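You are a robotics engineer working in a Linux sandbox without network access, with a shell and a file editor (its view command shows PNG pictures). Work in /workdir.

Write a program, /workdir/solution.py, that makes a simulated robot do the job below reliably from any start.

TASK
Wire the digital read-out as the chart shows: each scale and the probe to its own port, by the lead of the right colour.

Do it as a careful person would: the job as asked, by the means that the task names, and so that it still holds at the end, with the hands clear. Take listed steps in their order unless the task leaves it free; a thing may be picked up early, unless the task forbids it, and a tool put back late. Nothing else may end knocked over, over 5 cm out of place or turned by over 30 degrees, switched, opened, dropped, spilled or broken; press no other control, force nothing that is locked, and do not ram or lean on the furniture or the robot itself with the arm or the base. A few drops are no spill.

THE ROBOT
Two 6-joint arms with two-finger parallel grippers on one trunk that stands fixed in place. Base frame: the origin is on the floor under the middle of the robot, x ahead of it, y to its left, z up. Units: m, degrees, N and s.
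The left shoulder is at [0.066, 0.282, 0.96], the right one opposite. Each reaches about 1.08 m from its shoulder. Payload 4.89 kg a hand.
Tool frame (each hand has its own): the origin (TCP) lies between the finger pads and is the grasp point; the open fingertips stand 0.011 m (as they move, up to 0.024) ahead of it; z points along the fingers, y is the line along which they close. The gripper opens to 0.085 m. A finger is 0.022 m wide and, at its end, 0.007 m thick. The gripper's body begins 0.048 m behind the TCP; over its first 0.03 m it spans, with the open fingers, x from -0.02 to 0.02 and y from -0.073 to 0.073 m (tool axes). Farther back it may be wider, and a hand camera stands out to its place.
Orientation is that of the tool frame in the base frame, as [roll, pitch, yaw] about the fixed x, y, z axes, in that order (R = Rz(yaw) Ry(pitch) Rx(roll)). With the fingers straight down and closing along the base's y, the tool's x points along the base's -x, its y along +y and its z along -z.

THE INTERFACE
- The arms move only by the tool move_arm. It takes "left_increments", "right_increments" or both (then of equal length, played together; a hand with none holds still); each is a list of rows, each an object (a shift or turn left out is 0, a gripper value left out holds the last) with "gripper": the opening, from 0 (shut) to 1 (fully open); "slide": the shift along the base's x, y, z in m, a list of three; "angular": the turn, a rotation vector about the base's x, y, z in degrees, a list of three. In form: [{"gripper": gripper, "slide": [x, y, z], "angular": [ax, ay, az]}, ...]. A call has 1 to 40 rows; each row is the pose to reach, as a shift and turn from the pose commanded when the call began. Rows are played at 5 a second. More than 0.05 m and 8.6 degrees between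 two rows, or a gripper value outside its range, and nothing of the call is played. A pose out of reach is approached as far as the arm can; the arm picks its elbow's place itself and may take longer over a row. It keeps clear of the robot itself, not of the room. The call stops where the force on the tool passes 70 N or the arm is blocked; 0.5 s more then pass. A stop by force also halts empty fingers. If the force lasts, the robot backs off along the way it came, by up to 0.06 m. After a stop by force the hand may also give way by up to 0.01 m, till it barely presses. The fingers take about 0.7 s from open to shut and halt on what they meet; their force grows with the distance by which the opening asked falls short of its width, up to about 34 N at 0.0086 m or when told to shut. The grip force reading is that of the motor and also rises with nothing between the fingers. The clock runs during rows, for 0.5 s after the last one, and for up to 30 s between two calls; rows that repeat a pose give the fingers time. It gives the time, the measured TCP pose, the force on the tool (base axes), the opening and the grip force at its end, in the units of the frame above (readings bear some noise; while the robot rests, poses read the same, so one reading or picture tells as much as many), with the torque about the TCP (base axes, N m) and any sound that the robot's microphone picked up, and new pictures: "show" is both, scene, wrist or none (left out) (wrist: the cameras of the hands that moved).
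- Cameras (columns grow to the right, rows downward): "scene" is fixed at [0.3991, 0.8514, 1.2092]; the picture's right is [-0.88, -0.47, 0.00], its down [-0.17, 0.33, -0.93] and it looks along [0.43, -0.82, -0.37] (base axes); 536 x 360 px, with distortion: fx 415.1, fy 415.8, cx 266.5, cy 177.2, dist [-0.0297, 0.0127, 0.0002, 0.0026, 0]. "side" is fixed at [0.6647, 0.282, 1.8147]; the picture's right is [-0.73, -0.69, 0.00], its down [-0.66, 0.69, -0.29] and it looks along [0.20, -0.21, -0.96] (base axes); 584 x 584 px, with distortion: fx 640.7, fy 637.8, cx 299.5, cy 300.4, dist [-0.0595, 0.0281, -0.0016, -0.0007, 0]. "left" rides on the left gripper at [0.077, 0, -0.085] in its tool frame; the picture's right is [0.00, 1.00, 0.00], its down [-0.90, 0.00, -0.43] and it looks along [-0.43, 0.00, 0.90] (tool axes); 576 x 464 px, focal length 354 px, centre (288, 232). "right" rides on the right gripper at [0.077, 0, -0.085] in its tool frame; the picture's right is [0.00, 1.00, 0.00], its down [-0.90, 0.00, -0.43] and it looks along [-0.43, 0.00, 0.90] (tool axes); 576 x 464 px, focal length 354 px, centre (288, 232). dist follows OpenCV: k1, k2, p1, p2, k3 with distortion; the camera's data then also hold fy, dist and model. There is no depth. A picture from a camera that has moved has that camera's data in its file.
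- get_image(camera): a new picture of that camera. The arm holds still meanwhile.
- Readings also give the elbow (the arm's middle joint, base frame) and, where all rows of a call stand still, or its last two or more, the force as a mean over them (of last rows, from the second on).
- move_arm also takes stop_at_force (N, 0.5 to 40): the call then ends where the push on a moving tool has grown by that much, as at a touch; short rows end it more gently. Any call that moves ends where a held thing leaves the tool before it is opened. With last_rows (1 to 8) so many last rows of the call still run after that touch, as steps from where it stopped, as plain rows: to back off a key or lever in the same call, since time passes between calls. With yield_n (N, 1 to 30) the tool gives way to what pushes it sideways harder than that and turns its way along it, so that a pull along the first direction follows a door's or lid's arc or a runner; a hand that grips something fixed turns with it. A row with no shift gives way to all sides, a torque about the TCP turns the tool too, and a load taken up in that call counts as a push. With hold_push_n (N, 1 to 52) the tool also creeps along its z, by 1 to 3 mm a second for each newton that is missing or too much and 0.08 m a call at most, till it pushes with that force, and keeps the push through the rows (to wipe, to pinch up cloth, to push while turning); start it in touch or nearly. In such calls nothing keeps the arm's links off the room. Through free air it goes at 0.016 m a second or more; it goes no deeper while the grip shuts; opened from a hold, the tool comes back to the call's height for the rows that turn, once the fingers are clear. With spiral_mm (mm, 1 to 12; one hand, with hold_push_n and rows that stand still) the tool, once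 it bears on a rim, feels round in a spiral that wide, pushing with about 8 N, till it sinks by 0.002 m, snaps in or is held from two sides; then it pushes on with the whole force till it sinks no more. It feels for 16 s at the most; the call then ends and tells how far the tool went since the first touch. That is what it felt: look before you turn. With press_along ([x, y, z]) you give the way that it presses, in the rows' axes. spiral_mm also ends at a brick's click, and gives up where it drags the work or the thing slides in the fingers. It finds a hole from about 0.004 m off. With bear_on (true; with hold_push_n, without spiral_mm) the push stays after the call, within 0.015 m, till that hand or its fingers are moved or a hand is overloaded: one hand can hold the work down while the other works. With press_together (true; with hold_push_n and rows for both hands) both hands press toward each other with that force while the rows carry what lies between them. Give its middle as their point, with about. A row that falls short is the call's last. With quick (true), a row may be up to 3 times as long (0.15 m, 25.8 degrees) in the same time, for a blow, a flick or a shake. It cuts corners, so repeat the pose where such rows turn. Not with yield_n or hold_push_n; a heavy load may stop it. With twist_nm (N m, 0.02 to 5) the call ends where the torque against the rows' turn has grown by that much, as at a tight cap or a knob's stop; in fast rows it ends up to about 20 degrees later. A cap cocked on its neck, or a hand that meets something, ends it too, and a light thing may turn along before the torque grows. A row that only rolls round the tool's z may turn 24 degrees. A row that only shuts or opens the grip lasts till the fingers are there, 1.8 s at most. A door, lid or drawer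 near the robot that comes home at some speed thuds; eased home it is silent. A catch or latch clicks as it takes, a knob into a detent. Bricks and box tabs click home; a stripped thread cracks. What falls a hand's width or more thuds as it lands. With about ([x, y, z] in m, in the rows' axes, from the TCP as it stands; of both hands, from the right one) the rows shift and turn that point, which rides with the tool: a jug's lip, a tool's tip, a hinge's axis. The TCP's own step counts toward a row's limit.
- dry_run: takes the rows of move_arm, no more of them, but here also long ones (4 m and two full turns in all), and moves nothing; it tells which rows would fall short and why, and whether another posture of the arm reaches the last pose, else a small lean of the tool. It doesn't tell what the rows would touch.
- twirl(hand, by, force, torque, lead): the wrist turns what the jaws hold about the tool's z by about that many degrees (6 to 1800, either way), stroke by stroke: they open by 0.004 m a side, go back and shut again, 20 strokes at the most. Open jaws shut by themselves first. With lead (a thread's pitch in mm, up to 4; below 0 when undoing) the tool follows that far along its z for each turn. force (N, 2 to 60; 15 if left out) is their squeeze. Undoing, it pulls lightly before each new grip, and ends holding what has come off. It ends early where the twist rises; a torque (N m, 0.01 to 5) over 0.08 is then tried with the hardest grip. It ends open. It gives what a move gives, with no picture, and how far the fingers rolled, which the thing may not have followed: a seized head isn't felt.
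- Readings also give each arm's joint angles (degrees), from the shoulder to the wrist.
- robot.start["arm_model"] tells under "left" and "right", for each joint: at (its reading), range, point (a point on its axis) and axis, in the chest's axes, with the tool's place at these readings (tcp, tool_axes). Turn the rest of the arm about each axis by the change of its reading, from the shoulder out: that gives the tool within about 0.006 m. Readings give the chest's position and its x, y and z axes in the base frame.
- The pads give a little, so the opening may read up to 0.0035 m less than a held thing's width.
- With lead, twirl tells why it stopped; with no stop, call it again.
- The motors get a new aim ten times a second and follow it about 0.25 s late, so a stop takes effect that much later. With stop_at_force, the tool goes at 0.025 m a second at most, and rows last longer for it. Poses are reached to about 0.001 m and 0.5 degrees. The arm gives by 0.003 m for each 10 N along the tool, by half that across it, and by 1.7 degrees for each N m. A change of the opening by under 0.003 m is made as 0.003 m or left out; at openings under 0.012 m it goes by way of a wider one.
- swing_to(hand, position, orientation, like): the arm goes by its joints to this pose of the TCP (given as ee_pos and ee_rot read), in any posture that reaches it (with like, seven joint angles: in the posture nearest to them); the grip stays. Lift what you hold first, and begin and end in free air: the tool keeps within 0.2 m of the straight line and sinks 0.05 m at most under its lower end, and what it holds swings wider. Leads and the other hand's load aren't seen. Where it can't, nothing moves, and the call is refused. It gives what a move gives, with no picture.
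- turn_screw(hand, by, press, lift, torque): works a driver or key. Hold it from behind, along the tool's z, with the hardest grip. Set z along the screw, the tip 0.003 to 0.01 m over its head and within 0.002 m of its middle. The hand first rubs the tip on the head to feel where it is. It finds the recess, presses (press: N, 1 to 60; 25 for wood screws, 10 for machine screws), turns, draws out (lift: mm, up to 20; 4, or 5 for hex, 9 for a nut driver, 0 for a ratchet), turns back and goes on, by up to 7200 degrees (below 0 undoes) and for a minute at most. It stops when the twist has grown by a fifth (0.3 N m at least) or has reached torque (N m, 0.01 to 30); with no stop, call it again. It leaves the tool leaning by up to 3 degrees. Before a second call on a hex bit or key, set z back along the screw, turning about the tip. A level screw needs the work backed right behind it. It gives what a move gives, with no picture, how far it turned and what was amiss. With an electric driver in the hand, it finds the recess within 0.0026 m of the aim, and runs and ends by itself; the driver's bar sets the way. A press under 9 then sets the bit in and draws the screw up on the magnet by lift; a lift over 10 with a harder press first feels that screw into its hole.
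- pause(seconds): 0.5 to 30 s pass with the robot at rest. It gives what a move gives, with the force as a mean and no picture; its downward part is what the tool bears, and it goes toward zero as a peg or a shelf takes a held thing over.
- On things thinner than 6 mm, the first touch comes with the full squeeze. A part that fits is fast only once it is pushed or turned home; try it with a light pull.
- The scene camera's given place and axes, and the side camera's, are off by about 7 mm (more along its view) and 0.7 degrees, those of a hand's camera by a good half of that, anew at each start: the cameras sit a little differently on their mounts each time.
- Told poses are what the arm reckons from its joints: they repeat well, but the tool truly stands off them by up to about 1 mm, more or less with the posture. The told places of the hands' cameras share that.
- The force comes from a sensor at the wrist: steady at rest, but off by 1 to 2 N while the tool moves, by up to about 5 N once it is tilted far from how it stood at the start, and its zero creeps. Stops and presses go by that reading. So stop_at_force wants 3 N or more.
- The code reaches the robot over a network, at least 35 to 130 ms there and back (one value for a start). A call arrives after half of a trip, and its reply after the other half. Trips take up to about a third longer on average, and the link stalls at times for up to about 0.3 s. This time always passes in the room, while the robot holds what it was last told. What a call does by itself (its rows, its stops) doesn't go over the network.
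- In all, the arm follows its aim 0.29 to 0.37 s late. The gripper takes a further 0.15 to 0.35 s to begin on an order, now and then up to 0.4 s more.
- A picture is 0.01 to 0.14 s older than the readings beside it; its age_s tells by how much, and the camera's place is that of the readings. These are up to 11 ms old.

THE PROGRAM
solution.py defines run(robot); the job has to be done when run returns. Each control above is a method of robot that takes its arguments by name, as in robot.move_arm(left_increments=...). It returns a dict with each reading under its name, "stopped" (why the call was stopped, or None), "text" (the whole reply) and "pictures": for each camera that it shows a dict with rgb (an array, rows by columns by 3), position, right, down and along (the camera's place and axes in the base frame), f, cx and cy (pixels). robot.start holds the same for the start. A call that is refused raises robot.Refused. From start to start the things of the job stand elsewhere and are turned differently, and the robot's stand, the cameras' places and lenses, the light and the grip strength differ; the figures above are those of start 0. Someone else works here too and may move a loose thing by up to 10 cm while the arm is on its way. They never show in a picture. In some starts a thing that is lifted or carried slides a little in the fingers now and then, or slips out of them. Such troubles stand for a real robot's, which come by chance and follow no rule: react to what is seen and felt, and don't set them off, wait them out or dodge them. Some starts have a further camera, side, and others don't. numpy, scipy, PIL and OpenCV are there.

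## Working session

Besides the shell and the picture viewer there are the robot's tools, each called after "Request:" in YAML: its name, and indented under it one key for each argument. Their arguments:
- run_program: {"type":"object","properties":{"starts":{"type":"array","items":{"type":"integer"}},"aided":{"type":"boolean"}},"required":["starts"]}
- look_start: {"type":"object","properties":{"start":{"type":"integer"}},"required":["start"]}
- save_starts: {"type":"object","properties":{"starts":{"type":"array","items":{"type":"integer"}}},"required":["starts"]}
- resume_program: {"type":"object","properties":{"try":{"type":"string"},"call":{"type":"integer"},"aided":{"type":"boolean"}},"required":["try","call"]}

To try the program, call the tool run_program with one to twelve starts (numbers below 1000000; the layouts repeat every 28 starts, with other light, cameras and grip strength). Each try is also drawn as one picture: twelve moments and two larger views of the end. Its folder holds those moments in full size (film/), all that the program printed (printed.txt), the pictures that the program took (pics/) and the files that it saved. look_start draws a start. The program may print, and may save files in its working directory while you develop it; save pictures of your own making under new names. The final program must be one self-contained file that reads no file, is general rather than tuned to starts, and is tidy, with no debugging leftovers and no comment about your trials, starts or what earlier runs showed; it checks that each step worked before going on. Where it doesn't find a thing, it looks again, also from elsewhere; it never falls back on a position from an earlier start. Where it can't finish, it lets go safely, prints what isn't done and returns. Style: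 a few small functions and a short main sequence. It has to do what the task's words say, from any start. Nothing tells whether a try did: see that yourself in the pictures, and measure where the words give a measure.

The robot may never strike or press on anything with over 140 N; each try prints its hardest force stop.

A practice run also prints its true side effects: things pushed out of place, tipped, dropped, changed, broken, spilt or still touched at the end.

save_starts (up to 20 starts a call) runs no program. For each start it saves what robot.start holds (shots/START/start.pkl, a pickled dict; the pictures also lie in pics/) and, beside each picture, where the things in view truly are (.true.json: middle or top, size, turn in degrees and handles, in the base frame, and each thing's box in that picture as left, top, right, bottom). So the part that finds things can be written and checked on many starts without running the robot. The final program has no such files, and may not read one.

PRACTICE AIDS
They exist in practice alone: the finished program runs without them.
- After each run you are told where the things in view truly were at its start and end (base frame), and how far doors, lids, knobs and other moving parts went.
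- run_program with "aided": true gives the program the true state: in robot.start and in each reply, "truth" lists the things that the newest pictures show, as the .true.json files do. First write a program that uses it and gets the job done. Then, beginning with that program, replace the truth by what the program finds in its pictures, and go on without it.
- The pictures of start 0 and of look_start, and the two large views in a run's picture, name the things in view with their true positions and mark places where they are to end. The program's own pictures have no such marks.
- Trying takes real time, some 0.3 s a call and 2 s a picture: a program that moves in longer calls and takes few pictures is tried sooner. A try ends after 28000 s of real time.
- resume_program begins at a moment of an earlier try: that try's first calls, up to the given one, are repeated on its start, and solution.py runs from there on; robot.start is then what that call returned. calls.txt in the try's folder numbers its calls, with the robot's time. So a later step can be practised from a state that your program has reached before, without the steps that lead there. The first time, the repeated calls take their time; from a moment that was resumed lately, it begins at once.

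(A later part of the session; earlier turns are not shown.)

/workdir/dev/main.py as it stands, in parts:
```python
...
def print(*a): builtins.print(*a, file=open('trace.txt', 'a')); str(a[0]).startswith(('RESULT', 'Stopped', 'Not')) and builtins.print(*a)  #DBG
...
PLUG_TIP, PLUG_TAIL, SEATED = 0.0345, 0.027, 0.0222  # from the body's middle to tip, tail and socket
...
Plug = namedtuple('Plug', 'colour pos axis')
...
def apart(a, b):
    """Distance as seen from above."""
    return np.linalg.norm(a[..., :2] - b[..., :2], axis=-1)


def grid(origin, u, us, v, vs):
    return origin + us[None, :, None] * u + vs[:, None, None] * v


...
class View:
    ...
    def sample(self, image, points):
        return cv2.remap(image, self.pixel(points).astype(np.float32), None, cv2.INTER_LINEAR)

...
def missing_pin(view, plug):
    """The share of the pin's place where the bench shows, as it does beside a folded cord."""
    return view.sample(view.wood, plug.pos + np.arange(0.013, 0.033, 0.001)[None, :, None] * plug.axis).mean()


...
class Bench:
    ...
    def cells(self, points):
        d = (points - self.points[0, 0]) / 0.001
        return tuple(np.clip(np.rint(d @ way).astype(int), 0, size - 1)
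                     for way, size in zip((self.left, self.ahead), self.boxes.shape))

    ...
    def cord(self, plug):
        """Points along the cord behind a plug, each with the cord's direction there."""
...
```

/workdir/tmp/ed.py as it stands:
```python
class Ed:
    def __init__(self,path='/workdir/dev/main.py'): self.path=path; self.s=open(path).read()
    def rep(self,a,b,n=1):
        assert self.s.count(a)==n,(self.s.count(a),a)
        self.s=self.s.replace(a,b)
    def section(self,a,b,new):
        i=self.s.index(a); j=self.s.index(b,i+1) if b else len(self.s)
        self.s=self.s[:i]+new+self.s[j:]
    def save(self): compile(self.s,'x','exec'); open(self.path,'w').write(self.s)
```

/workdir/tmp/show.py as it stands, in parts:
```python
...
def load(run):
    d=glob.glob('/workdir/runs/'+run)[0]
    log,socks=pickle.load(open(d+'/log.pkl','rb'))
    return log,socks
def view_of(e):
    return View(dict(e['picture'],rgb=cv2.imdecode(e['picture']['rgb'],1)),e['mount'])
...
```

View /workdir/tmp/a.png

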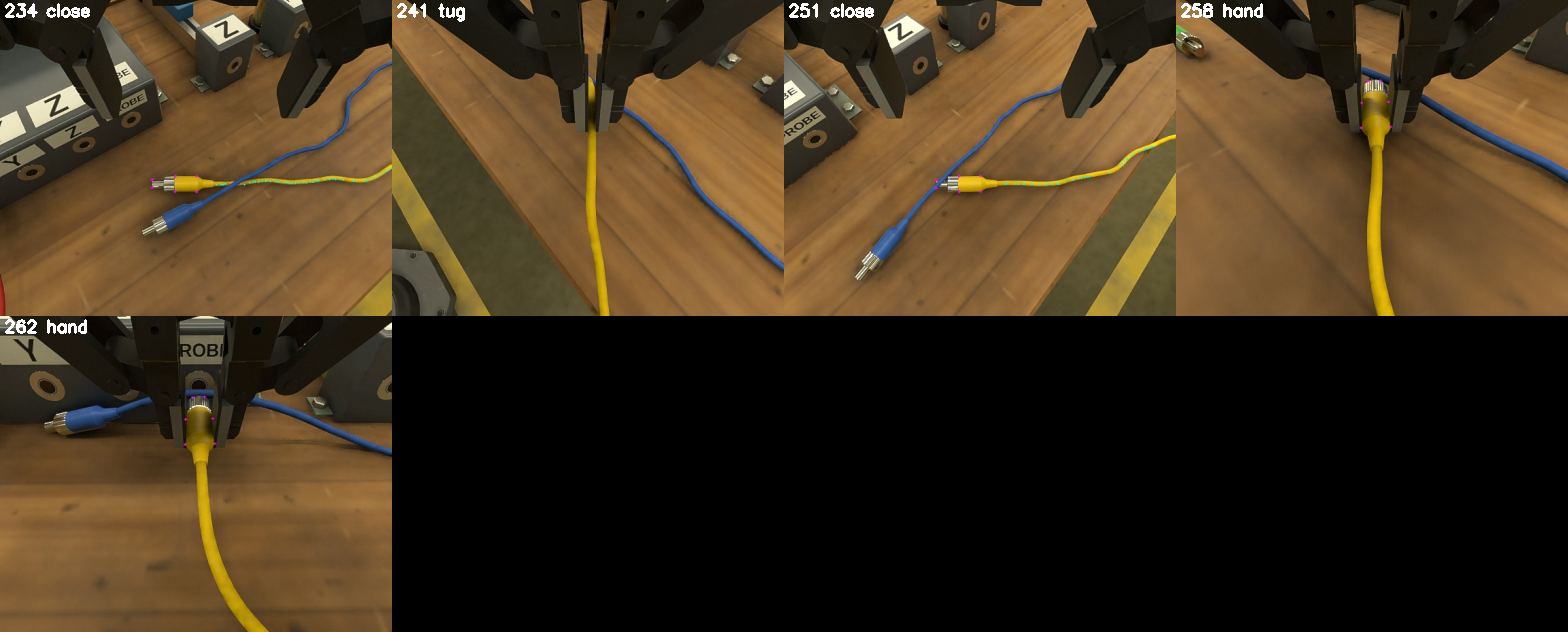

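```bash
cd /workdir; python tmp/show.py 027_start49 3 0.9 283 316 358 532 529 | tail -1; cat tmp/replay.py
```

```text
5
import sys; sys.path.insert(0,'/workdir/tmp')
from show import *
import main
main.print=lambda *a: None
class R: pass
r=R(); r.start=pickle.load(open('/workdir/shots/0/start.pkl','rb'))
def replay(run):
    log,socks=load(run); b=Bench(socks)
    for c,row in zip(COLOURS,CHART_ROWS): b.wiring.update(dict.fromkeys(row,c))
    hands=[Hand(r,'left'),Hand(r,'right')]
    for e in log:
        if e['label'] in ('survey','close'):
            v=view_of(e); b.note(v); ps=[Plug(*p) for p in e['plugs']]
            if e['label']=='survey':
                b.loose=[p for p in ps if p.pos[2]<b.level+0.02]; b.seated={int(np.argmin(abs(socks[:,1]-p.pos[1]))):p for p in ps if p.pos[2]>b.level+0.02}
            yield e,v,ps,b,hands
```

View /workdir/tmp/a.png

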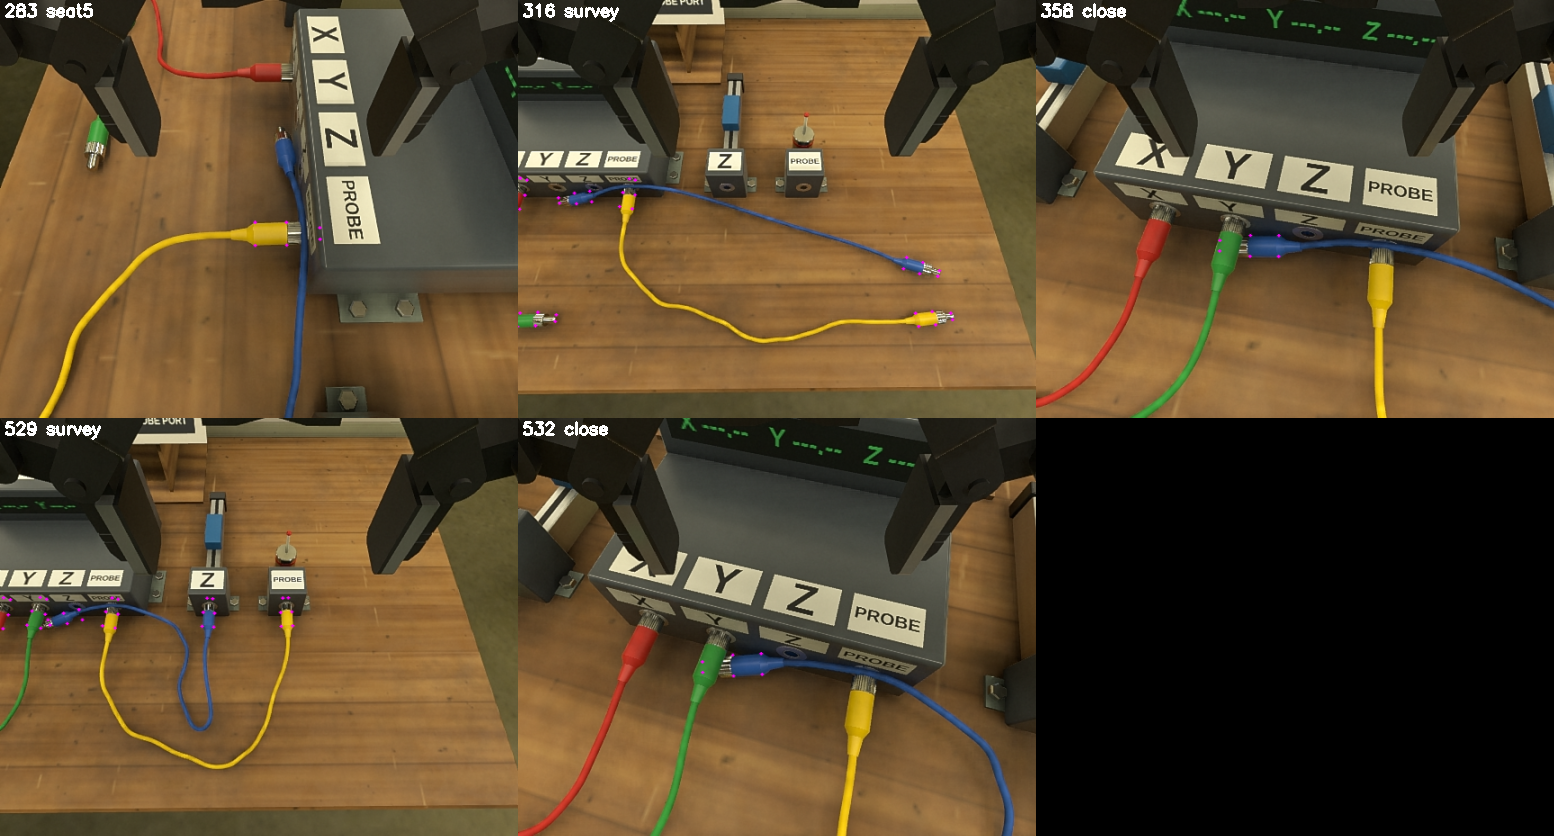

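```bash
cd /workdir; python - <<'E'
import sys; sys.path.insert(0,'/workdir/tmp')
from ed import Ed
e=Ed()
e.rep("""        while left.any() and apart(cells[left], path[-1]).min() < 0.045:""","""        while left.any():""")
e.rep('''def missing_pin(view, plug):
    """The share of the pin's place where the bench shows, as it does beside a folded cord."""
    return view.sample(view.wood, plug.pos + np.arange(0.013, 0.033, 0.001)[None, :, None] * plug.axis).mean()
''','''def over_pin(plug, half_width):
    """Points on a plug's nut and pin, and so far to each side."""
    across = np.arange(-half_width, half_width + 0.001, 0.002)
    return grid(plug.pos, plug.axis, np.arange(0.013, PLUG_TIP, 0.001), np.cross(Z, plug.axis), across)


def pin_is_bare(view, plug):
    """Whether no other lead rides on the pin of a lifted plug."""
    others = view.leads - view.masks[plug.colour]
    return view.sample(others, over_pin(plug, 0.008) + 0.007 * Z).mean(0).max() < 0.5
''')
e.rep("""            found.append(max(((score - 0.3 * missing_pin(view, plug), plug) for score, plug in fits), key=first))
""","""            fits = [(score - 0.3 * view.sample(view.wood, over_pin(plug, 0)[:, :20]).mean(), plug) for score, plug in fits]
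            found.append(max(fits, key=first))
""")
e.save()
E
cat > tmp/t8.py <<'E'
import sys,glob,os; sys.path.insert(0,'/workdir/tmp')
from show import *
import main
res=[]
for d in sorted(glob.glob('/workdir/runs/01[89]_*')+glob.glob('/workdir/runs/027_*')):
    run=os.path.basename(d); log,socks=load(run)
    for e in log:
        if e['label']=='hand':
            p=Plug(*e['plugs'][0])
            if abs(p.pos[2]-socks[0][2])<0.006:
                v=view_of(e); o=v.leads-v.masks[p.colour]
                res.append((float(v.sample(o,main.over_pin(p,0.008)+0.007*Z).mean(0).max()),run,e['picture']['n'],p.colour))
res.sort(reverse=True); import builtins; builtins.print(len(res)); [builtins.print(r) for r in res[:8]]
E
python tmp/t8.py
```

```text
240
(0.9602552056312561, '027_start49', 262, 'yellow')
(0.12723304331302643, '019_start34', 250, 'green')
(0.03263517841696739, '027_start49', 207, 'red')
(0.03222668543457985, '027_start53', 229, 'yellow')
(0.0071531194262206554, '027_start82', 207, 'red')
(0.0047983648255467415, '027_start49', 330, 'green')
(0.0, '027_start82', 479, 'yellow')
(0.0, '027_start82', 440, 'red')
```

```bash
cd /workdir && wc -l dev/main.py && sed -n 1,330p dev/main.py
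```

```text
964 dev/main.py
"""Wire the digital read-out: each device to its own port, by the lead that the chart names.

A pose is [x, y, z, yaw, lean, roll] of a hand whose fingers point down at lean = roll = 0.
A plug is given by the middle of its coloured body and by its axis, which points to the pin.
"""
from collections import Counter, namedtuple
from functools import lru_cache
from itertools import product
from operator import itemgetter
import pickle, time  #DBG

import cv2
import numpy as np
from scipy.optimize import least_squares, minimize
from scipy.spatial.transform import Rotation
np.set_printoptions(precision=4, suppress=True, linewidth=200)  #DBG
LOG = []  #DBG
import builtins  #DBG
def print(*a): builtins.print(*a, file=open('trace.txt', 'a')); str(a[0]).startswith(('RESULT', 'Stopped', 'Not')) and builtins.print(*a)  #DBG
class Recorder:  #DBG
    def __init__(self, robot): self.robot, self.start, self.Refused, self.n, self.last = robot, robot.start, robot.Refused, 0, None  #DBG
    def __getattr__(self, name):  #DBG
        def call(**args):  #DBG
            self.n += 1; self.last = getattr(self.robot, name)(**args)  #DBG
            for p in (self.last.get('pictures') or {}).values(): p['n'] = self.n; p['truth'] = self.last.get('truth')  #DBG
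            return self.last  #DBG
        return call  #DBG
def mark(view, label, *plugs, cord=()):  #DBG
    LOG.append(dict(label=label, picture=dict(view.picture, rgb=cv2.imencode('.png', np.uint8(view.rgb))[1]), mount=view.mount, plugs=[tuple(p) for p in plugs], cord=cord))  #DBG
    return '#%d' % view.picture['n']  #DBG
def show(p, bench): return '%s(%.0f,%.0f,%.0f)' % (p.colour[0], *(1000 * (p.pos - bench.origin))[:2], np.degrees(bearing(p.axis)))  #DBG

X, Y, Z = np.eye(3)
rad, first = np.radians, itemgetter(0)

NAMES = ['X scale', 'Y scale', 'X port', 'Y port', 'Z port', 'probe port', 'Z scale', 'probe']  # left to right
CHART_ROWS = [(0, 2), (1, 3), (6, 4), (7, 5)]  # device and port of each row, from the top
ORDER = (2, 5, 3, 4, 1, 6, 0, 7)  # filled in this order, no socket's cord comes to lie over a loose plug
COLOURS = {'red': (3, 15, 0.55, 0.13), 'green': (120, 40, 0.35, 0.16),  # hue, its spread, least saturation and value
           'blue': (220, 22, 0.27, 0.13), 'yellow': (55, 13, 0.62, 0.27)}
WOOD = np.array([0.62, 0.45, 0.24])

RING, HOLE, SOCKET_HEIGHT = 0.0112, 0.0046, 0.034
PLUG_RADIUS, CORD_RADIUS = 0.008, 0.0025
PLUG_TIP, PLUG_TAIL, SEATED = 0.0345, 0.027, 0.0222  # from the body's middle to tip, tail and socket
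CORD_REACH, ENTERED, HOME = 0.39, 0.0103, 0.002
FINGERTIP, OPEN, OPEN_PLUG, OPEN_CORD = 0.024, 0.085, 0.023, 0.014
LEAN, CARRY, HAUL, SPREAD = rad(15), 0.085, 0.2, 0.53
GIVE, PUSH_STEP = 0.0003, 0.003  # the arm gives by GIVE for each newton
PULL, PUSH, MAX_ROUNDS = 7, 38, 48

Plug = namedtuple('Plug', 'colour pos axis')
Grasp = namedtuple('Grasp', 'hand pose opening thickness')


class GiveUp(Exception):
    pass


# ---------------------------------------------------------------- geometry

def heading(yaw, pitch=0.0):
    return np.array([np.cos(yaw) * np.cos(pitch), np.sin(yaw) * np.cos(pitch), np.sin(pitch)])


def bearing(v):
    return np.arctan2(v[1], v[0])


def slope(v):
    return np.arcsin(v[2])


def wrap(angle):
    return (angle + np.pi) % (2 * np.pi) - np.pi


def unit(v):
    return v / np.linalg.norm(v)


def apart(a, b):
    """Distance as seen from above."""
    return np.linalg.norm(a[..., :2] - b[..., :2], axis=-1)


def grid(origin, u, us, v, vs):
    return origin + us[None, :, None] * u + vs[:, None, None] * v


def attitude(pose):
    return Rotation.from_euler('yxz', [np.pi - pose[4], pose[5], pose[3]])


def shifted(pose, by):
    return np.r_[pose[:3] + by, pose[3:]]


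def drawn_back(plug, by):
    return plug._replace(pos=plug.pos - by * plug.axis)


def hue_gap(a, b):
    return abs((a - b + 180) % 360 - 180)


def blur(image, sigma):
    return cv2.GaussianBlur(np.asarray(image, np.float32), (0, 0), sigma)


# ---------------------------------------------------------------- pictures and hands

class View:
    """A hand camera's picture, with the camera's place corrected by the measured mount error."""

    def __init__(self, picture, mount):
        self.picture = picture  #DBG
        self.mount = mount  #DBG
        self.rgb = np.asarray(picture['rgb'], np.float32)
        self.f, self.centre = picture['f'], np.array([picture['cx'], picture['cy']]) - 0.5
        self.told_eye = np.array(picture['position'])
        self.told_axes = Rotation.from_matrix(np.column_stack([picture[k] for k in ('right', 'down', 'along')]))
        self.remount(mount)
        self.shade = np.log(blur(self.rgb, 0.7).max(2) + 20)
        self.masks, self.wood = lead_masks(self.rgb)
        self.leads = sum(self.masks.values())

    def remount(self, mount):
        self.eye = self.told_eye + self.told_axes.apply(mount[:3])
        self.axes = (self.told_axes * Rotation.from_rotvec(mount[3:])).as_matrix()

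    def pixel(self, points):
        q = (points - self.eye) @ self.axes
        return self.centre + self.f * q[..., :2] / np.maximum(q[..., 2:], 1e-6)

    def on_plane(self, pixels, point, normal):
        rays = np.insert((pixels - self.centre) / self.f, 2, 1, axis=-1) @ self.axes.T
        return self.eye + rays * ((point - self.eye) @ normal / (rays @ normal))[..., None]

    def sample(self, image, points):
        return cv2.remap(image, self.pixel(points).astype(np.float32), None, cv2.INTER_LINEAR)

    def sees(self, points):
        """Whether points lie in the picture and clear of the open fingers."""
        u, v = np.moveaxis(self.pixel(points) - self.centre, -1, 0)
        return (abs(u) < self.centre[0] - 8) & (v > 8 - self.centre[1]) & ((v < 35) | (abs(u) < 100) & (v < 200))


class Hand:
    def __init__(self, robot, name):
        self.robot, self.name, self.side = robot, name, 1 if name == 'left' else -1
        self.base = np.add(robot.start['chest position'], robot.start['arm_model'][name]['point'][0])
        self.mount, self.aim, self.opening = np.zeros(6), np.zeros(6), OPEN
        self.read(robot.start, 1.0)

    def read(self, reply, trust):
        """Take in a reply; the estimate of the commanded pose moves toward the measured one by `trust`."""
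        lean, roll, yaw = Rotation.from_euler('xyz', reply[self.name + '_ee_rot'], degrees=True).as_euler('yxz')
        self.pose = np.r_[reply[self.name + '_ee_pos'], self.aim[3] + wrap(yaw - self.aim[3]), wrap(np.pi - lean), roll]
        self.width, self.force = reply[self.name + '_width'], np.array(reply[self.name + '_force'])
        self.stopped = reply.get('stopped')
        off = self.pose - self.aim
        self.aim = self.aim + off * (trust if np.linalg.norm(off[:3]) < 0.003 else 1.0)
        self.reply = reply  #DBG

    def move(self, pose=None, opening=None, step=0.04, rest=1, **options):
        """Go straight to a pose; tells whether the hand got there without a stop."""
        start = self.aim
        way = np.zeros(6) if pose is None else pose - start
        count = min(40 - rest, 1 + int(max(np.linalg.norm(way[:3]) / step, np.linalg.norm(way[3:]) / rad(7.5))))
        rows = []
        for part in np.minimum(np.arange(1, count + rest + 1) / count, 1):
            turn = attitude(start + part * way) * attitude(start).inv()
            rows.append({'slide': (part * way[:3]).tolist(), 'angular': turn.as_rotvec(degrees=True).tolist()})
            if opening is not None:
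                rows[-1]['gripper'] = opening / OPEN
        reply = self.robot.move_arm(**{self.name + '_increments': rows}, **options)
        self.aim, self.opening = start + way, self.opening if opening is None else opening
        self.read(reply, 1.0 if reply['stopped'] or 'hold_push_n' in options else 0.2)
        if step > 0.0017 and (reply['stopped'] or np.linalg.norm(self.pose[:3] - start[:3] - way[:3]) > 0.003): print('   ~', self.robot.n, self.name, (start + way).round(3), self.pose.round(3), reply[self.name + '_force'], str(reply['stopped'])[:90])  #DBG
        return not self.stopped and np.linalg.norm(self.pose[:3] - start[:3] - way[:3]) < 0.004

    def press(self, way, distance, force):
        """Push along a way in short steps, keeping straight and giving way to the sides; end with the arm relaxed."""
        start, goal, unloaded = self.pose, self.aim, self.force
        for _ in range(int((distance + force * GIVE) / PUSH_STEP) + 3):
            load = self.force - unloaded
            if -load @ way > force or (self.pose - start)[:3] @ way > distance:
                break
            goal = goal + np.r_[PUSH_STEP * way + 0.6 * GIVE * (load - (load @ way) * way), (start - self.pose)[3:]]
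            self.move(goal, step=0.0016)
            self.aim = goal
            print('      step %.1f' % (1000 * (distance - (self.pose - start)[:3] @ way)), (self.force - unloaded).round(1), np.degrees(self.pose - start)[3:].round(1), 'w%.1f' % (1000 * self.width), self.stopped or '')  #DBG
            if self.stopped:
                self.aim = self.pose
                break
        self.move(shifted(self.pose, 0.001 * way), step=0.003)
        print('      relaxed', (self.force - unloaded).round(1))  #DBG

    def grip(self, opening):
        self.move(opening=opening, rest=3)

    def holds(self):
        return self.opening == 0 and self.width > 0.002

    def look(self, pose=None, opening=None):
        if pose is not None:
            self.move(pose, opening, rest=2)
        return View(self.robot.get_image(camera=self.name)['pictures'][self.name], self.mount)

    def park(self):
        self.move(np.r_[0.55, 0.42 * self.side, 1.08, 0, 0, 0], OPEN)

    def easy_yaw(self, point):
        return bearing(point - self.base) + self.side * rad(10)

    def facing(self, point, yaw):
        """The yaw, give or take full turns, that is nearest to the middle of the wrist's range."""
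        return self.easy_yaw(point) + wrap(yaw - self.easy_yaw(point))

    def stretch(self, pose):
        wrist = pose[:3] - attitude(pose).apply(0.242 * Z) - self.base
        out = np.sqrt(max(wrist[0] ** 2 + wrist[1] ** 2 - 0.133 ** 2, 0)) - 0.1
        return np.hypot(out, wrist[2]) / 0.795

    def strain(self, pose):
        """How far a pose takes the arm toward full stretch or the wrist's stop; under 1 is comfortable."""
        return max(self.stretch(pose), abs(pose[3] - self.easy_yaw(pose[:3])) / rad(160))

    def within_reach(self, pose):
        while self.stretch(pose) > 0.99:
            pose = shifted(pose, 0.005 * unit((self.base - pose[:3]) * [1, 1, 0]))
        return pose


# ---------------------------------------------------------------- sockets and chart

def ring_scores(view, points):
    """How much each point of an upright 1 mm grid looks like the middle of a socket."""
    r = 0.001 * np.hypot(*np.mgrid[-13:14, -13:14])
    ring = blur(np.where(r < HOLE, -0.4, r < RING), 0.7)
    scores = cv2.matchTemplate(view.sample(view.shade, points), ring, cv2.TM_CCOEFF_NORMED)
    return np.pad(scores, 13) * view.sees(points)


def find_rings(view):
    peaks, rings = [], []
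    for ahead in np.arange(0.2, 0.5, 0.006):
        points = grid(view.eye + ahead * X, Y, np.arange(-0.35, 0.35, 0.001), Z, np.arange(-0.3, -0.08, 0.001))
        scores = ring_scores(view, points)
        tops = (scores > 0.8) & (scores == cv2.dilate(scores, np.ones((9, 9))))
        peaks += zip(scores[tops], points[tops])
    for score, point in sorted(peaks, key=first, reverse=True):
        if all(np.linalg.norm(view.pixel(point) - view.pixel(other)) > 12 for _, other in rings):
            rings.append((score, point))
    return rings


def ring_outline(view, centre, yaw):
    """Pixels on the outer edge of the socket ring near `centre`, or None."""
    left, span = heading(yaw + np.pi / 2), np.arange(-0.03, 0.0301, 0.001)
    grids = [grid(centre + d * unit(centre - view.eye), left, span, Z, span) for d in np.arange(-0.02, 0.021, 0.005)]
    scores = np.array([ring_scores(view, points) for points in grids])
    if scores.max() < 0.8:
        return None
    centre = np.reshape(grids, (-1, 3))[scores.argmax()]
    angles, radii = np.linspace(0, 2 * np.pi, 48, endpoint=False), np.arange(0.008, 0.014, 0.0001)
    spokes = np.outer(np.cos(angles), left) + np.outer(np.sin(angles), Z)
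    points = centre + spokes[:, None] * radii[:, None]
    if not view.sees(points).all():
        return None
    profiles = cv2.GaussianBlur(view.sample(view.rgb, points).max(2), (0, 0), 3, sigmaY=0.01)
    drop = -np.gradient(profiles, axis=1)
    weights = np.maximum(drop - 0.6 * drop.max(1, keepdims=True), 0) + 1e-9
    return view.pixel(centre + spokes * (weights @ radii / weights.sum(1))[:, None])


def adjust(views, sockets, yaw):
    """Fit the camera's mount error and the sockets' places to the ring outlines in all views."""
    seen = [(view, k, ring_outline(view, socket, yaw))
            for view in views for k, socket in enumerate(sockets) if view.sees(socket)]
    seen = [item for item in seen if item[2] is not None]

    def misfit(values):
        places = values[6:].reshape(-1, 3)
        terms = [values[:3] / 0.01, values[3:6] / 0.02, (places - sockets).ravel() / 0.05]
        for view in views:
            view.remount(values[:6])
        for view, k, outline in seen:
            radii = np.linalg.norm(view.on_plane(outline, places[k], heading(yaw)) - places[k], axis=1)
            terms.append((radii - RING) * view.f / np.linalg.norm(places[k] - view.eye))
        return np.concatenate(terms)

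    fit = least_squares(misfit, np.r_[np.zeros(6), sockets.ravel()], loss='soft_l1', f_scale=0.4, x_scale=0.001)
    misfit(fit.x)
    return fit.x[:6], fit.x[6:].reshape(-1, 3), np.bincount([k for _, k, _ in seen], minlength=len(sockets))


def row_yaw(sockets):
    return -np.arctan(np.polyfit(sockets[:, 1], sockets[:, 0], 1)[0])


def find_sockets(hands):
    """Rough places of the eight sockets, from left to right."""
    rings = []
    for x, ys in ((0.66, (0.30, 0.08)), (0.62, (0.42, 0.19)), (0.70, (0.25, 0.02))):
        for hand in hands:
            for y in ys:
                rings += find_rings(hand.look(np.r_[x, y * hand.side, 0.93, 0, rad(35), 0], OPEN))
            hand.park()
        level, sockets = np.median([point[2] for _, point in rings] or [0]), []
        for _, point in sorted(rings, key=first, reverse=True):
            if abs(point[2] - level) < 0.025 and all(abs(point[1] - other[1]) > 0.032 for other in sockets):
                sockets.append(point)
        if len(sockets) == len(NAMES):
            return np.array(sorted(sockets, key=lambda point: -point[1]))
    raise GiveUp('the eight sockets were not found')


def calibrate(hand, sockets):
    """Look at the sockets on this hand's side from several angles, to measure them and the camera's mount."""
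    own, yaw, views = np.arange(8)[::hand.side], row_yaw(sockets), []
    for extra in (0.0, 0.02, -0.015):
        for k, turn, lean in ((0, 0, 25), (1, -45, 20), (1, 0, -5), (1, 45, 20), (2, 0, 25), (4, 0, 30)):
            pose = np.r_[sockets[own[k]] + (0.08 + extra) * Z, yaw + hand.side * rad(turn), rad(lean), 0]
            pose = shifted(pose, -(0.085 if lean > 0 else 0.05) * heading(pose[3]))
            views.append(hand.look(hand.within_reach(pose)))
        for _ in range(2):
            hand.mount, sockets, counts = adjust(views, sockets, yaw)
            yaw = row_yaw(sockets[counts > 1]) if (counts > 1).sum() > 2 else yaw
```

```bash
cd /workdir && sed -n 330,660p dev/main.py
```

```text
            yaw = row_yaw(sockets[counts > 1]) if (counts > 1).sum() > 2 else yaw
        if (counts[own[:4]] > 1).all() and counts.sum() >= 16:
            print(hand.name, 'mount', hand.mount, counts, 'yaw %.2f' % np.degrees(yaw), ' | '.join('%.1f %.1f %.1f' % tuple(s * 1000) for s in sockets[counts > 1]))  #DBG
            hand.park()
            return sockets
    raise GiveUp('the sockets could not be measured')


def chart_lines(view):
    """For each colour, the thin level lines of that hue on a lighter ground, as (left end, right end, row)."""
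    rgb = cv2.blur(view.rgb, (5, 1))
    tint = rgb / (cv2.morphologyEx(rgb, cv2.MORPH_CLOSE, np.ones((13, 1))) + 1)
    hue, sat, _ = cv2.split(cv2.cvtColor(tint, cv2.COLOR_RGB2HSV))
    for mid, *_ in COLOURS.values():
        _, _, boxes, centres = cv2.connectedComponentsWithStats(np.uint8((hue_gap(hue, mid) < 24) & (sat > 0.28)))
        yield [(left, left + width, row) for (left, _, width, height, _), (_, row) in zip(boxes[1:], centres[1:])
               if width > max(45, 6 * height)]


def unevenness(lines):
    """How far lines are from a ladder of equal rungs at equal steps, relative to their size."""
    steps = np.diff(sorted(lines, key=lambda line: line[2]), axis=0)
    length = np.mean([right - left for left, right, _ in lines])
    return (steps.std(0).sum() + abs(steps[:, 1] - steps[:, 0]).mean()) / min(length, 4 * steps[:, 2].min() + 1)


def read_chart(hand, bench):
    """The colours of the chart's lines, from the top row down."""
    for back, aside, up, lean in ((0.03, 0.0, 0.27, 50), (0.08, 0.06, 0.25, 58), (0.16, 0.02, 0.25, 62)):
        place = bench.origin - back * bench.ahead + aside * hand.side * bench.left + up * Z
        view = hand.look(np.r_[place, bench.yaw, rad(lean), 0], OPEN)
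        mark(view, 'chart')  #DBG
        ladders = [lines for lines in product(*chart_lines(view)) if unevenness(lines) < 0.3]
        if ladders:
            rows = dict(zip(COLOURS, np.transpose(min(ladders, key=unevenness))[2]))
            return sorted(rows, key=rows.get, reverse=True)  # this camera sees the chart upside down
    raise GiveUp('the chart could not be read')


# ---------------------------------------------------------------- leads and plugs in pictures

def lead_masks(rgb):
    """A soft mask for each lead colour, and for the bench's wood, which also sets the white balance."""
    rgb = blur(rgb, 0.6) / 255
    hue, sat, val = cv2.split(cv2.cvtColor(rgb, cv2.COLOR_RGB2HSV))
    wood = (abs(hue - 32) < 10) & (sat > 0.45) & (val > 0.25)
    glare = val > 0.93
    if wood.mean() > 0.03:
        rgb = rgb * np.float32(WOOD / np.median(rgb[wood], axis=0))
    hue, sat, val = cv2.split(cv2.cvtColor(rgb, cv2.COLOR_RGB2HSV))
    return {colour: blur((hue_gap(hue, mid) < spread) & (val > darkest)
                         & (sat > np.where(glare, 0.27, palest)), 0.7)
            for colour, (mid, spread, palest, darkest) in COLOURS.items()}, np.float32(wood)


def plug_pattern():
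    """Points on and round a plug (along, across, toward the eye), weighted + on its colour and - off it."""
    along, across = np.meshgrid(np.arange(-0.0355, 0.021, 0.001), np.arange(-0.0115, 0.012, 0.001))
    radius = np.interp(along, [-0.028, -0.027, -0.015, -0.011], [CORD_RADIUS, 0.0033, 0.0047, PLUG_RADIUS])
    coloured = (abs(across) < radius) & (along < 0.011)
    points = np.dstack([along, across, np.sqrt(np.maximum(radius ** 2 - across ** 2, 0))])
    return points, np.where(coloured, 1 / coloured.sum(), -1 / (~coloured).sum())


PLUG_POINTS, PLUG_WEIGHTS = plug_pattern()


def plug_score(view, plug):
    """How well a plug fits a picture, up to 1; a part that another lead may hide counts half."""
    across = unit(np.cross(view.eye - plug.pos, plug.axis))
    points = plug.pos + PLUG_POINTS @ np.array([plug.axis, across, np.cross(plug.axis, across)])
    own = view.sample(view.masks[plug.colour], points)
    hidden = (view.sample(view.leads, points) - own) * (PLUG_WEIGHTS > 0)
    return float(((own + 0.5 * hidden) * PLUG_WEIGHTS).sum())


def fit_plug(views, plug, free):
    """Best fit of a plug near a guess; `free` picks from shifts along, across, up, and yaw and pitch."""
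    yaw, pitch = bearing(plug.axis), slope(plug.axis)

    def moved(values):
        d = np.zeros(5)
        d[free] = values
        shift = d[0] * heading(yaw) + d[1] * heading(yaw + np.pi / 2) + d[2] * Z
        return Plug(plug.colour, plug.pos + shift, heading(yaw + 40 * d[3], pitch + 40 * d[4]))

    simplex = 0.002 * np.vstack([np.zeros(len(free)), np.eye(len(free))])
    fit = minimize(lambda values: -np.mean([plug_score(view, moved(values)) for view in views]), simplex[0],
                   method='Nelder-Mead', options={'initial_simplex': simplex, 'xatol': 5e-5, 'fatol': 1e-3})
    return -fit.fun, moved(fit.x)


def over_pin(plug, half_width):
    """Points on a plug's nut and pin, and so far to each side."""
    across = np.arange(-half_width, half_width + 0.001, 0.002)
    return grid(plug.pos, plug.axis, np.arange(0.013, PLUG_TIP, 0.001), np.cross(Z, plug.axis), across)


def pin_is_bare(view, plug):
    """Whether no other lead rides on the pin of a lifted plug."""
    others = view.leads - view.masks[plug.colour]
    return view.sample(others, over_pin(plug, 0.008) + 0.007 * Z).mean(0).max() < 0.5


def find_plugs(view, colour, bench):
    """Plugs of a colour that lie on the bench, as (score, plug), the best first."""
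    points = bench.points + PLUG_RADIUS * Z
    thick = blur(view.sample(view.masks[colour], points) * bench.top, 5)
    found = []
    for spot in points[(thick > 0.47) & (thick == cv2.dilate(thick, np.ones((21, 21))))]:
        if view.sees(spot):
            guess = max((Plug(colour, spot, heading(yaw)) for yaw in rad(np.arange(0, 360, 10))),
                        key=lambda plug: plug_score(view, plug))
            fits = [fit_plug([view], guess._replace(axis=way * guess.axis), [0, 1, 3]) for way in (1, -1)]
            fits = [(score - 0.3 * view.sample(view.wood, over_pin(plug, 0)[:, :20]).mean(), plug) for score, plug in fits]
            found.append(max(fits, key=first))
    found = [(score, plug) for score, plug in found if score > 0.56 and bench.top[bench.cells(plug.pos)]]
    return sorted(found, key=first, reverse=True)


# ---------------------------------------------------------------- the bench and the room for the fingers

class Bench:
    """A 1 mm map of the bench: the boxes behind the sockets, and the leads as last seen."""

    def __init__(self, sockets):
        self.sockets, self.yaw = sockets, row_yaw(sockets)
        self.ahead, self.left = heading(self.yaw), heading(self.yaw + np.pi / 2)
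        self.origin = sockets.mean(0) - SOCKET_HEIGHT * Z
        self.level = self.origin[2]
        xs, ys = np.arange(-0.32, 0.25, 0.001), np.arange(-0.75, 0.75, 0.001)
        self.points = grid(self.origin, self.ahead, xs, self.left, ys)
        x, y = np.meshgrid(xs, ys)
        self.boxes = np.zeros(x.shape, np.float32)
        for name, place in zip(NAMES, (sockets - self.origin) @ self.left):
            blocks = ([(0, 0.19, 0.036, 0.072), (0.03, 0.12, 0.055, 0.01), (0.12, 0.19, 0.036, 0.13)] if 'port' in name
                      else [(0, 0.047, 0.025, 0.067), (0.012, 0.036, 0.04, 0.01), (0.047, 0.18, 0.016, 0.05)])
            for near, far, half, top in blocks + [(0.047, 0.085, 0.018, 0.115)] * (name == 'probe'):
                block = (x > near - 0.003) & (x < far + 0.003) & (abs(y - place) < half + 0.003)
                self.boxes[block] = np.maximum(self.boxes[block], top + 0.003)
        self.top, self.front = np.zeros(x.shape, np.uint8), x < 0.06
        self.leads = {colour: np.zeros(x.shape, np.uint8) for colour in COLOURS}
        self.wiring, self.loose, self.seated, self.home = {}, [], {}, {}

    def cells(self, points):
        d = (points - self.points[0, 0]) / 0.001
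        return tuple(np.clip(np.rint(d @ way).astype(int), 0, size - 1)
                     for way, size in zip((self.left, self.ahead), self.boxes.shape))

    def note(self, view):
        """Enter the wood and the leads that a picture shows."""
        points = self.points + 0.004 * Z
        seen = view.sees(points) & self.front
        wood = cv2.morphologyEx(np.uint8(view.sample(view.wood, points) > 0.5), cv2.MORPH_OPEN, np.ones((15, 15)))
        self.top |= cv2.morphologyEx(wood, cv2.MORPH_CLOSE, np.ones((81, 81))) & seen
        for colour, mask in view.masks.items():
            lead = cv2.morphologyEx(self.top & (view.sample(mask, points) > 0.5), cv2.MORPH_OPEN, np.ones((3, 3)))
            self.leads[colour][seen] = lead[seen]

    def seat(self, k):
        """The plug as it stands when it is home in a socket."""
        socket = np.r_[self.sockets[k, :2], self.level + SOCKET_HEIGHT]
        return Plug(self.wiring[k], socket - SEATED * self.ahead, self.ahead)

    def cord_end(self, colour):
        """Where a cord comes nearest to leaving the bench, as if its missing plug lay there; None without a cord."""
        cells = self.points[(self.leads[colour] > 0) & (blur(self.leads[colour], 10) > 0.11)]
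        for plug in [*self.loose, *self.seated.values()]:
            cells = cells[(apart(cells, plug.pos) > 0.06) | (plug.colour != colour)]
        if len(cells):
            end = cells[cv2.distanceTransform(self.top, cv2.DIST_L2, 3)[self.cells(cells)].argmin()]
            axis = heading(bearing(end - cells[apart(cells, end) < 0.03].mean(0)))
            return Plug(colour, end + PLUG_TAIL * axis, axis)

    def cord(self, plug):
        """Points along the cord behind a plug, each with the cord's direction there."""
        cells = self.points[self.leads[plug.colour] > 0] + CORD_RADIUS * Z
        path, left = [plug.pos - PLUG_TAIL * plug.axis], apart(cells, plug.pos) > PLUG_TAIL
        while left.any():
            nearest = cells[left][apart(cells[left], path[-1]).argmin()]
            path.append(cells[apart(cells, nearest) < 0.007].mean(0))
            left &= apart(cells, nearest) > 0.005
        return [(mid, heading(bearing(before - after))) for before, mid, after in zip(path, path[2:], path[4:])
                if 0.012 < apart(before, after) < 0.03]

    def heights(self, plug, cord=()):
        """Heights of all that stands in the way of handling a plug and the given piece of its cord."""
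        own = self.leads[plug.colour].copy()
        for point in [plug.pos + d * plug.axis for d in np.arange(-0.035, 0.02, 0.005)] + [point for point, _ in cord]:
            cv2.circle(own, tuple(map(int, self.cells(point)[::-1])), 15, 0, -1)
        others = np.any([own] + [lead for colour, lead in self.leads.items() if colour != plug.colour], axis=0)
        heights = np.maximum(self.boxes, 0.006 * others)
        for other in self.loose + list(self.seated.values()):
            if other.colour != plug.colour or apart(other.pos, plug.pos) > 0.03:
                cells = self.cells(grid(other.pos, other.axis, np.arange(-0.018, PLUG_TIP, 0.0007),
                                        np.cross(Z, other.axis), np.arange(-0.008, 0.0081, 0.0007)))
                heights[cells] = np.maximum(heights[cells], other.pos[2] + PLUG_RADIUS - self.level)
        return heights

    def grasp(self, hand, point, axis, lean=LEAN, roll=0.0, radius=PLUG_RADIUS, opening=OPEN_PLUG):
        """The grasp that has a round thing between the pads, with the fingertips level with its underside."""
        pose = np.r_[point, hand.facing(point, bearing(axis)), lean + slope(axis), roll]
        x, y, along = attitude(pose).as_matrix().T
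        corner = 0.011 * abs(x[2]) + (opening / 2 + 0.007) * abs(y[2])
        deeper = (corner - radius + (0.0008 if lean else -0.0003)) / along[2]
        return Grasp(hand, shifted(pose, (deeper - FINGERTIP) * along), opening, 2 * radius)

    def allows(self, grasp, heights):
        """Whether the hand reaches a grasp and has room there."""
        points = grasp.pose[:3] + attitude(grasp.pose).apply(hand_outline(grasp.opening / 2))
        room = (heights[self.cells(points)] <= np.maximum(points[:, 2] - self.level, 0)).all()
        return room and grasp.hand.strain(grasp.pose) < 1


@lru_cache
def hand_outline(half_gap):
    """Points on the underside of a gripper and its camera (tool axes), with the gap between the tips."""
    slabs = [(0.0, -0.012, 0.012, half_gap + 0.008, 0.002), (0.0065, -0.012, 0.012, half_gap + 0.0135, 0.003),
             (0.042, -0.016, 0.016, half_gap + 0.0325, 0.006), (0.055, -0.019, 0.019, half_gap + 0.0395, 0.006),
             (0.066, -0.02, 0.02, half_gap + 0.0455, 0.006), (0.08, -0.02, 0.02, 0.067, 0.008),
             (0.106, -0.056, 0.1, 0.03, 0.01)]
    return np.array([(x, y, FINGERTIP - up) for up, x0, x1, half, step in slabs
                     for x in np.linspace(x0, x1, 2 + int((x1 - x0) / step))
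                     for y in np.linspace(-half, half, 2 + int(2 * half / step))])


# ---------------------------------------------------------------- looking over the work

def close_look(hand, bench, plug):
    """A picture of a plug and the nearest piece of its cord, from the side."""
    yaws = [hand.facing(plug.pos, bearing(plug.axis) + turn) for turn in (np.pi / 2, -np.pi / 2)]
    yaw = min(yaws, key=lambda yaw: abs(yaw + hand.side * rad(20)))
    pose = np.r_[plug.pos[:2] - 0.01 * plug.axis[:2], bench.level + 0.15, yaw, 0, 0]
    return hand.look(hand.within_reach(pose), OPEN)


def stand_out(hand, bench, k):
    """Look closely at a socket; how far its plug stands out from home, or None if it holds no plug."""
    seat = bench.seat(k)
    view = close_look(hand, bench, seat)
    score, plug = max((fit_plug([view], drawn_back(seat, out), [0, 1]) for out in (0, 0.008)), key=first)
    off = seat.pos - plug.pos
    print('   seat', k, 'score %.2f' % score, (off * 1000).round(1), mark(view, 'seat%d' % k, plug))  #DBG
    if score > 0.5 and abs(off @ bench.left) < 0.004 and -0.004 < off @ bench.ahead < 0.014:
        return off @ bench.ahead


def loose_plugs(views, bench, colour):
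    """The best sightings of a lead's plugs, as many as it has ends that are in no socket."""
    seated = [plug for plug in bench.seated.values() if plug.colour == colour]
    known = [view.on_plane(view.pixel(plug.pos), bench.origin + PLUG_RADIUS * Z, Z)
             for plug in seated for view in views]
    plugs, fits = [], [fit for view in views for fit in find_plugs(view, colour, bench)]
    for _, plug in sorted(fits, key=first, reverse=True):
        if all(np.linalg.norm(plug.pos - place) > 0.02 for place in known):
            plugs.append(plug)
            known.append(plug.pos)
    return plugs[:2 - len(seated)]


def survey(hands, bench):
    """Look over the bench with both hands, from more places if need be, and note the leads and their plugs."""
    views = []
    for back, aside in ((0.145, 0.285), (0.07, 0.17), (0.17, 0.42)):
        for hand in sorted(hands, key=lambda hand: hand.side * hand.pose[1]):
            place = bench.origin - back * bench.ahead + aside * hand.side * bench.left + 0.34 * Z
            hand.move(hand.within_reach(np.r_[place, bench.yaw, 0, 0]), OPEN)
        for hand in hands:
            views.append(hand.look())
            bench.note(views[-1])
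        for k in bench.wiring:
            score, plug = fit_plug([views[k >= 4]], bench.seat(k), [0])
            looks_seated = score > 0.45 and np.linalg.norm(plug.pos - bench.sockets[k]) < PLUG_TIP
            if looks_seated != (k in bench.seated) and len(views) == 2:
                print('   survey doubts', k, score)  #DBG
                secure(hands, bench, k)
        bench.loose = [plug for colour in COLOURS for plug in loose_plugs(views, bench, colour)]
        print('survey', *[mark(v, 'survey', *bench.loose, *bench.seated.values()) for v in views[-2:]], ''.join(map(str, sorted(bench.seated))), ' '.join(show(p, bench) for p in bench.loose))  #DBG
        if len(bench.loose) + len(bench.seated) == len(NAMES):
            return


# ---------------------------------------------------------------- planning

def owner(hands, k):
    """The hand on a socket's side."""
    return hands[k >= len(NAMES) // 2]


def clear_way(hands, hand):
    for other in hands:
        if other is not hand and not other.holds():
            other.park()


def next_to_spread(hands, bench, tries):
    """The next outer plug to draw aside, or else inner plug to clear from the ports, with its device and target."""
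    options = []
    for (k, _), plug in product(CHART_ROWS, bench.loose):
        hand = owner(hands, k)
        outward = hand.side * bench.left
        ahead, out = np.array([bench.ahead, outward]) @ (plug.pos - bench.origin)
        outer = plug.axis @ outward > 0
        if plug.colour == bench.wiring[k] and tries[k, outer] < 3 and (out < SPREAD - 0.06 if outer else ahead > -0.08):
            target = bench.origin + np.clip(ahead, -0.18, -0.1) * bench.ahead + (SPREAD if outer else 0.02) * outward
            clear = bench.allows(bench.grasp(hand, plug.pos, plug.axis, 0), bench.heights(plug))
            options.append((tries[k, outer] - 3 * outer - 0.5 * clear - out, plug, k, outer, target))
    return min(options, key=first)[1:] if options else None


def plug_for(bench, k):
    """The loose plug that belongs in a socket, the left one for the left socket; None if it is not in sight."""
    free = [j for j, colour in bench.wiring.items() if colour == bench.wiring[k] and j not in bench.seated]
    plugs = [plug for plug in bench.loose if plug.colour == bench.wiring[k]]
    middle = np.mean([plug.pos for plug in plugs] if len(plugs) == 2 else bench.sockets[free], axis=0)
    return next((plug for plug in plugs if k == (min(free) if plug.pos[1] >= middle[1] else max(free))), None)


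def tug_grasps(hand, bench, plug, in_sight=True):
    """The grasps on a plug in sight and along its cord that have room for the fingers, the nearest first."""
    cord = bench.cord(plug)
    heights, flat = bench.heights(plug, cord), heading(bearing(plug.axis))
    places = [(plug.pos + d * flat, flat, rad(roll), PLUG_RADIUS, OPEN_PLUG)
              for roll in (0, 10, -10, 20, -20) for d in (0, 0.008, -0.008, 0.016) if in_sight]
    places += [(point, heading(bearing(axis) + rad(skew)), 0, CORD_RADIUS, opening) for point, axis in cord[:70]
               for skew, opening in ((0, OPEN_PLUG), (0, OPEN_CORD), (25, OPEN_PLUG), (-25, OPEN_PLUG))]
    grasps = [bench.grasp(hand, point, way * axis, 0, *rest)
              for point, axis, *rest in places for way in sorted((1, -1), key=lambda way: -way * axis[0])]
    return [grasp for grasp in grasps if bench.allows(grasp, heights)]
```

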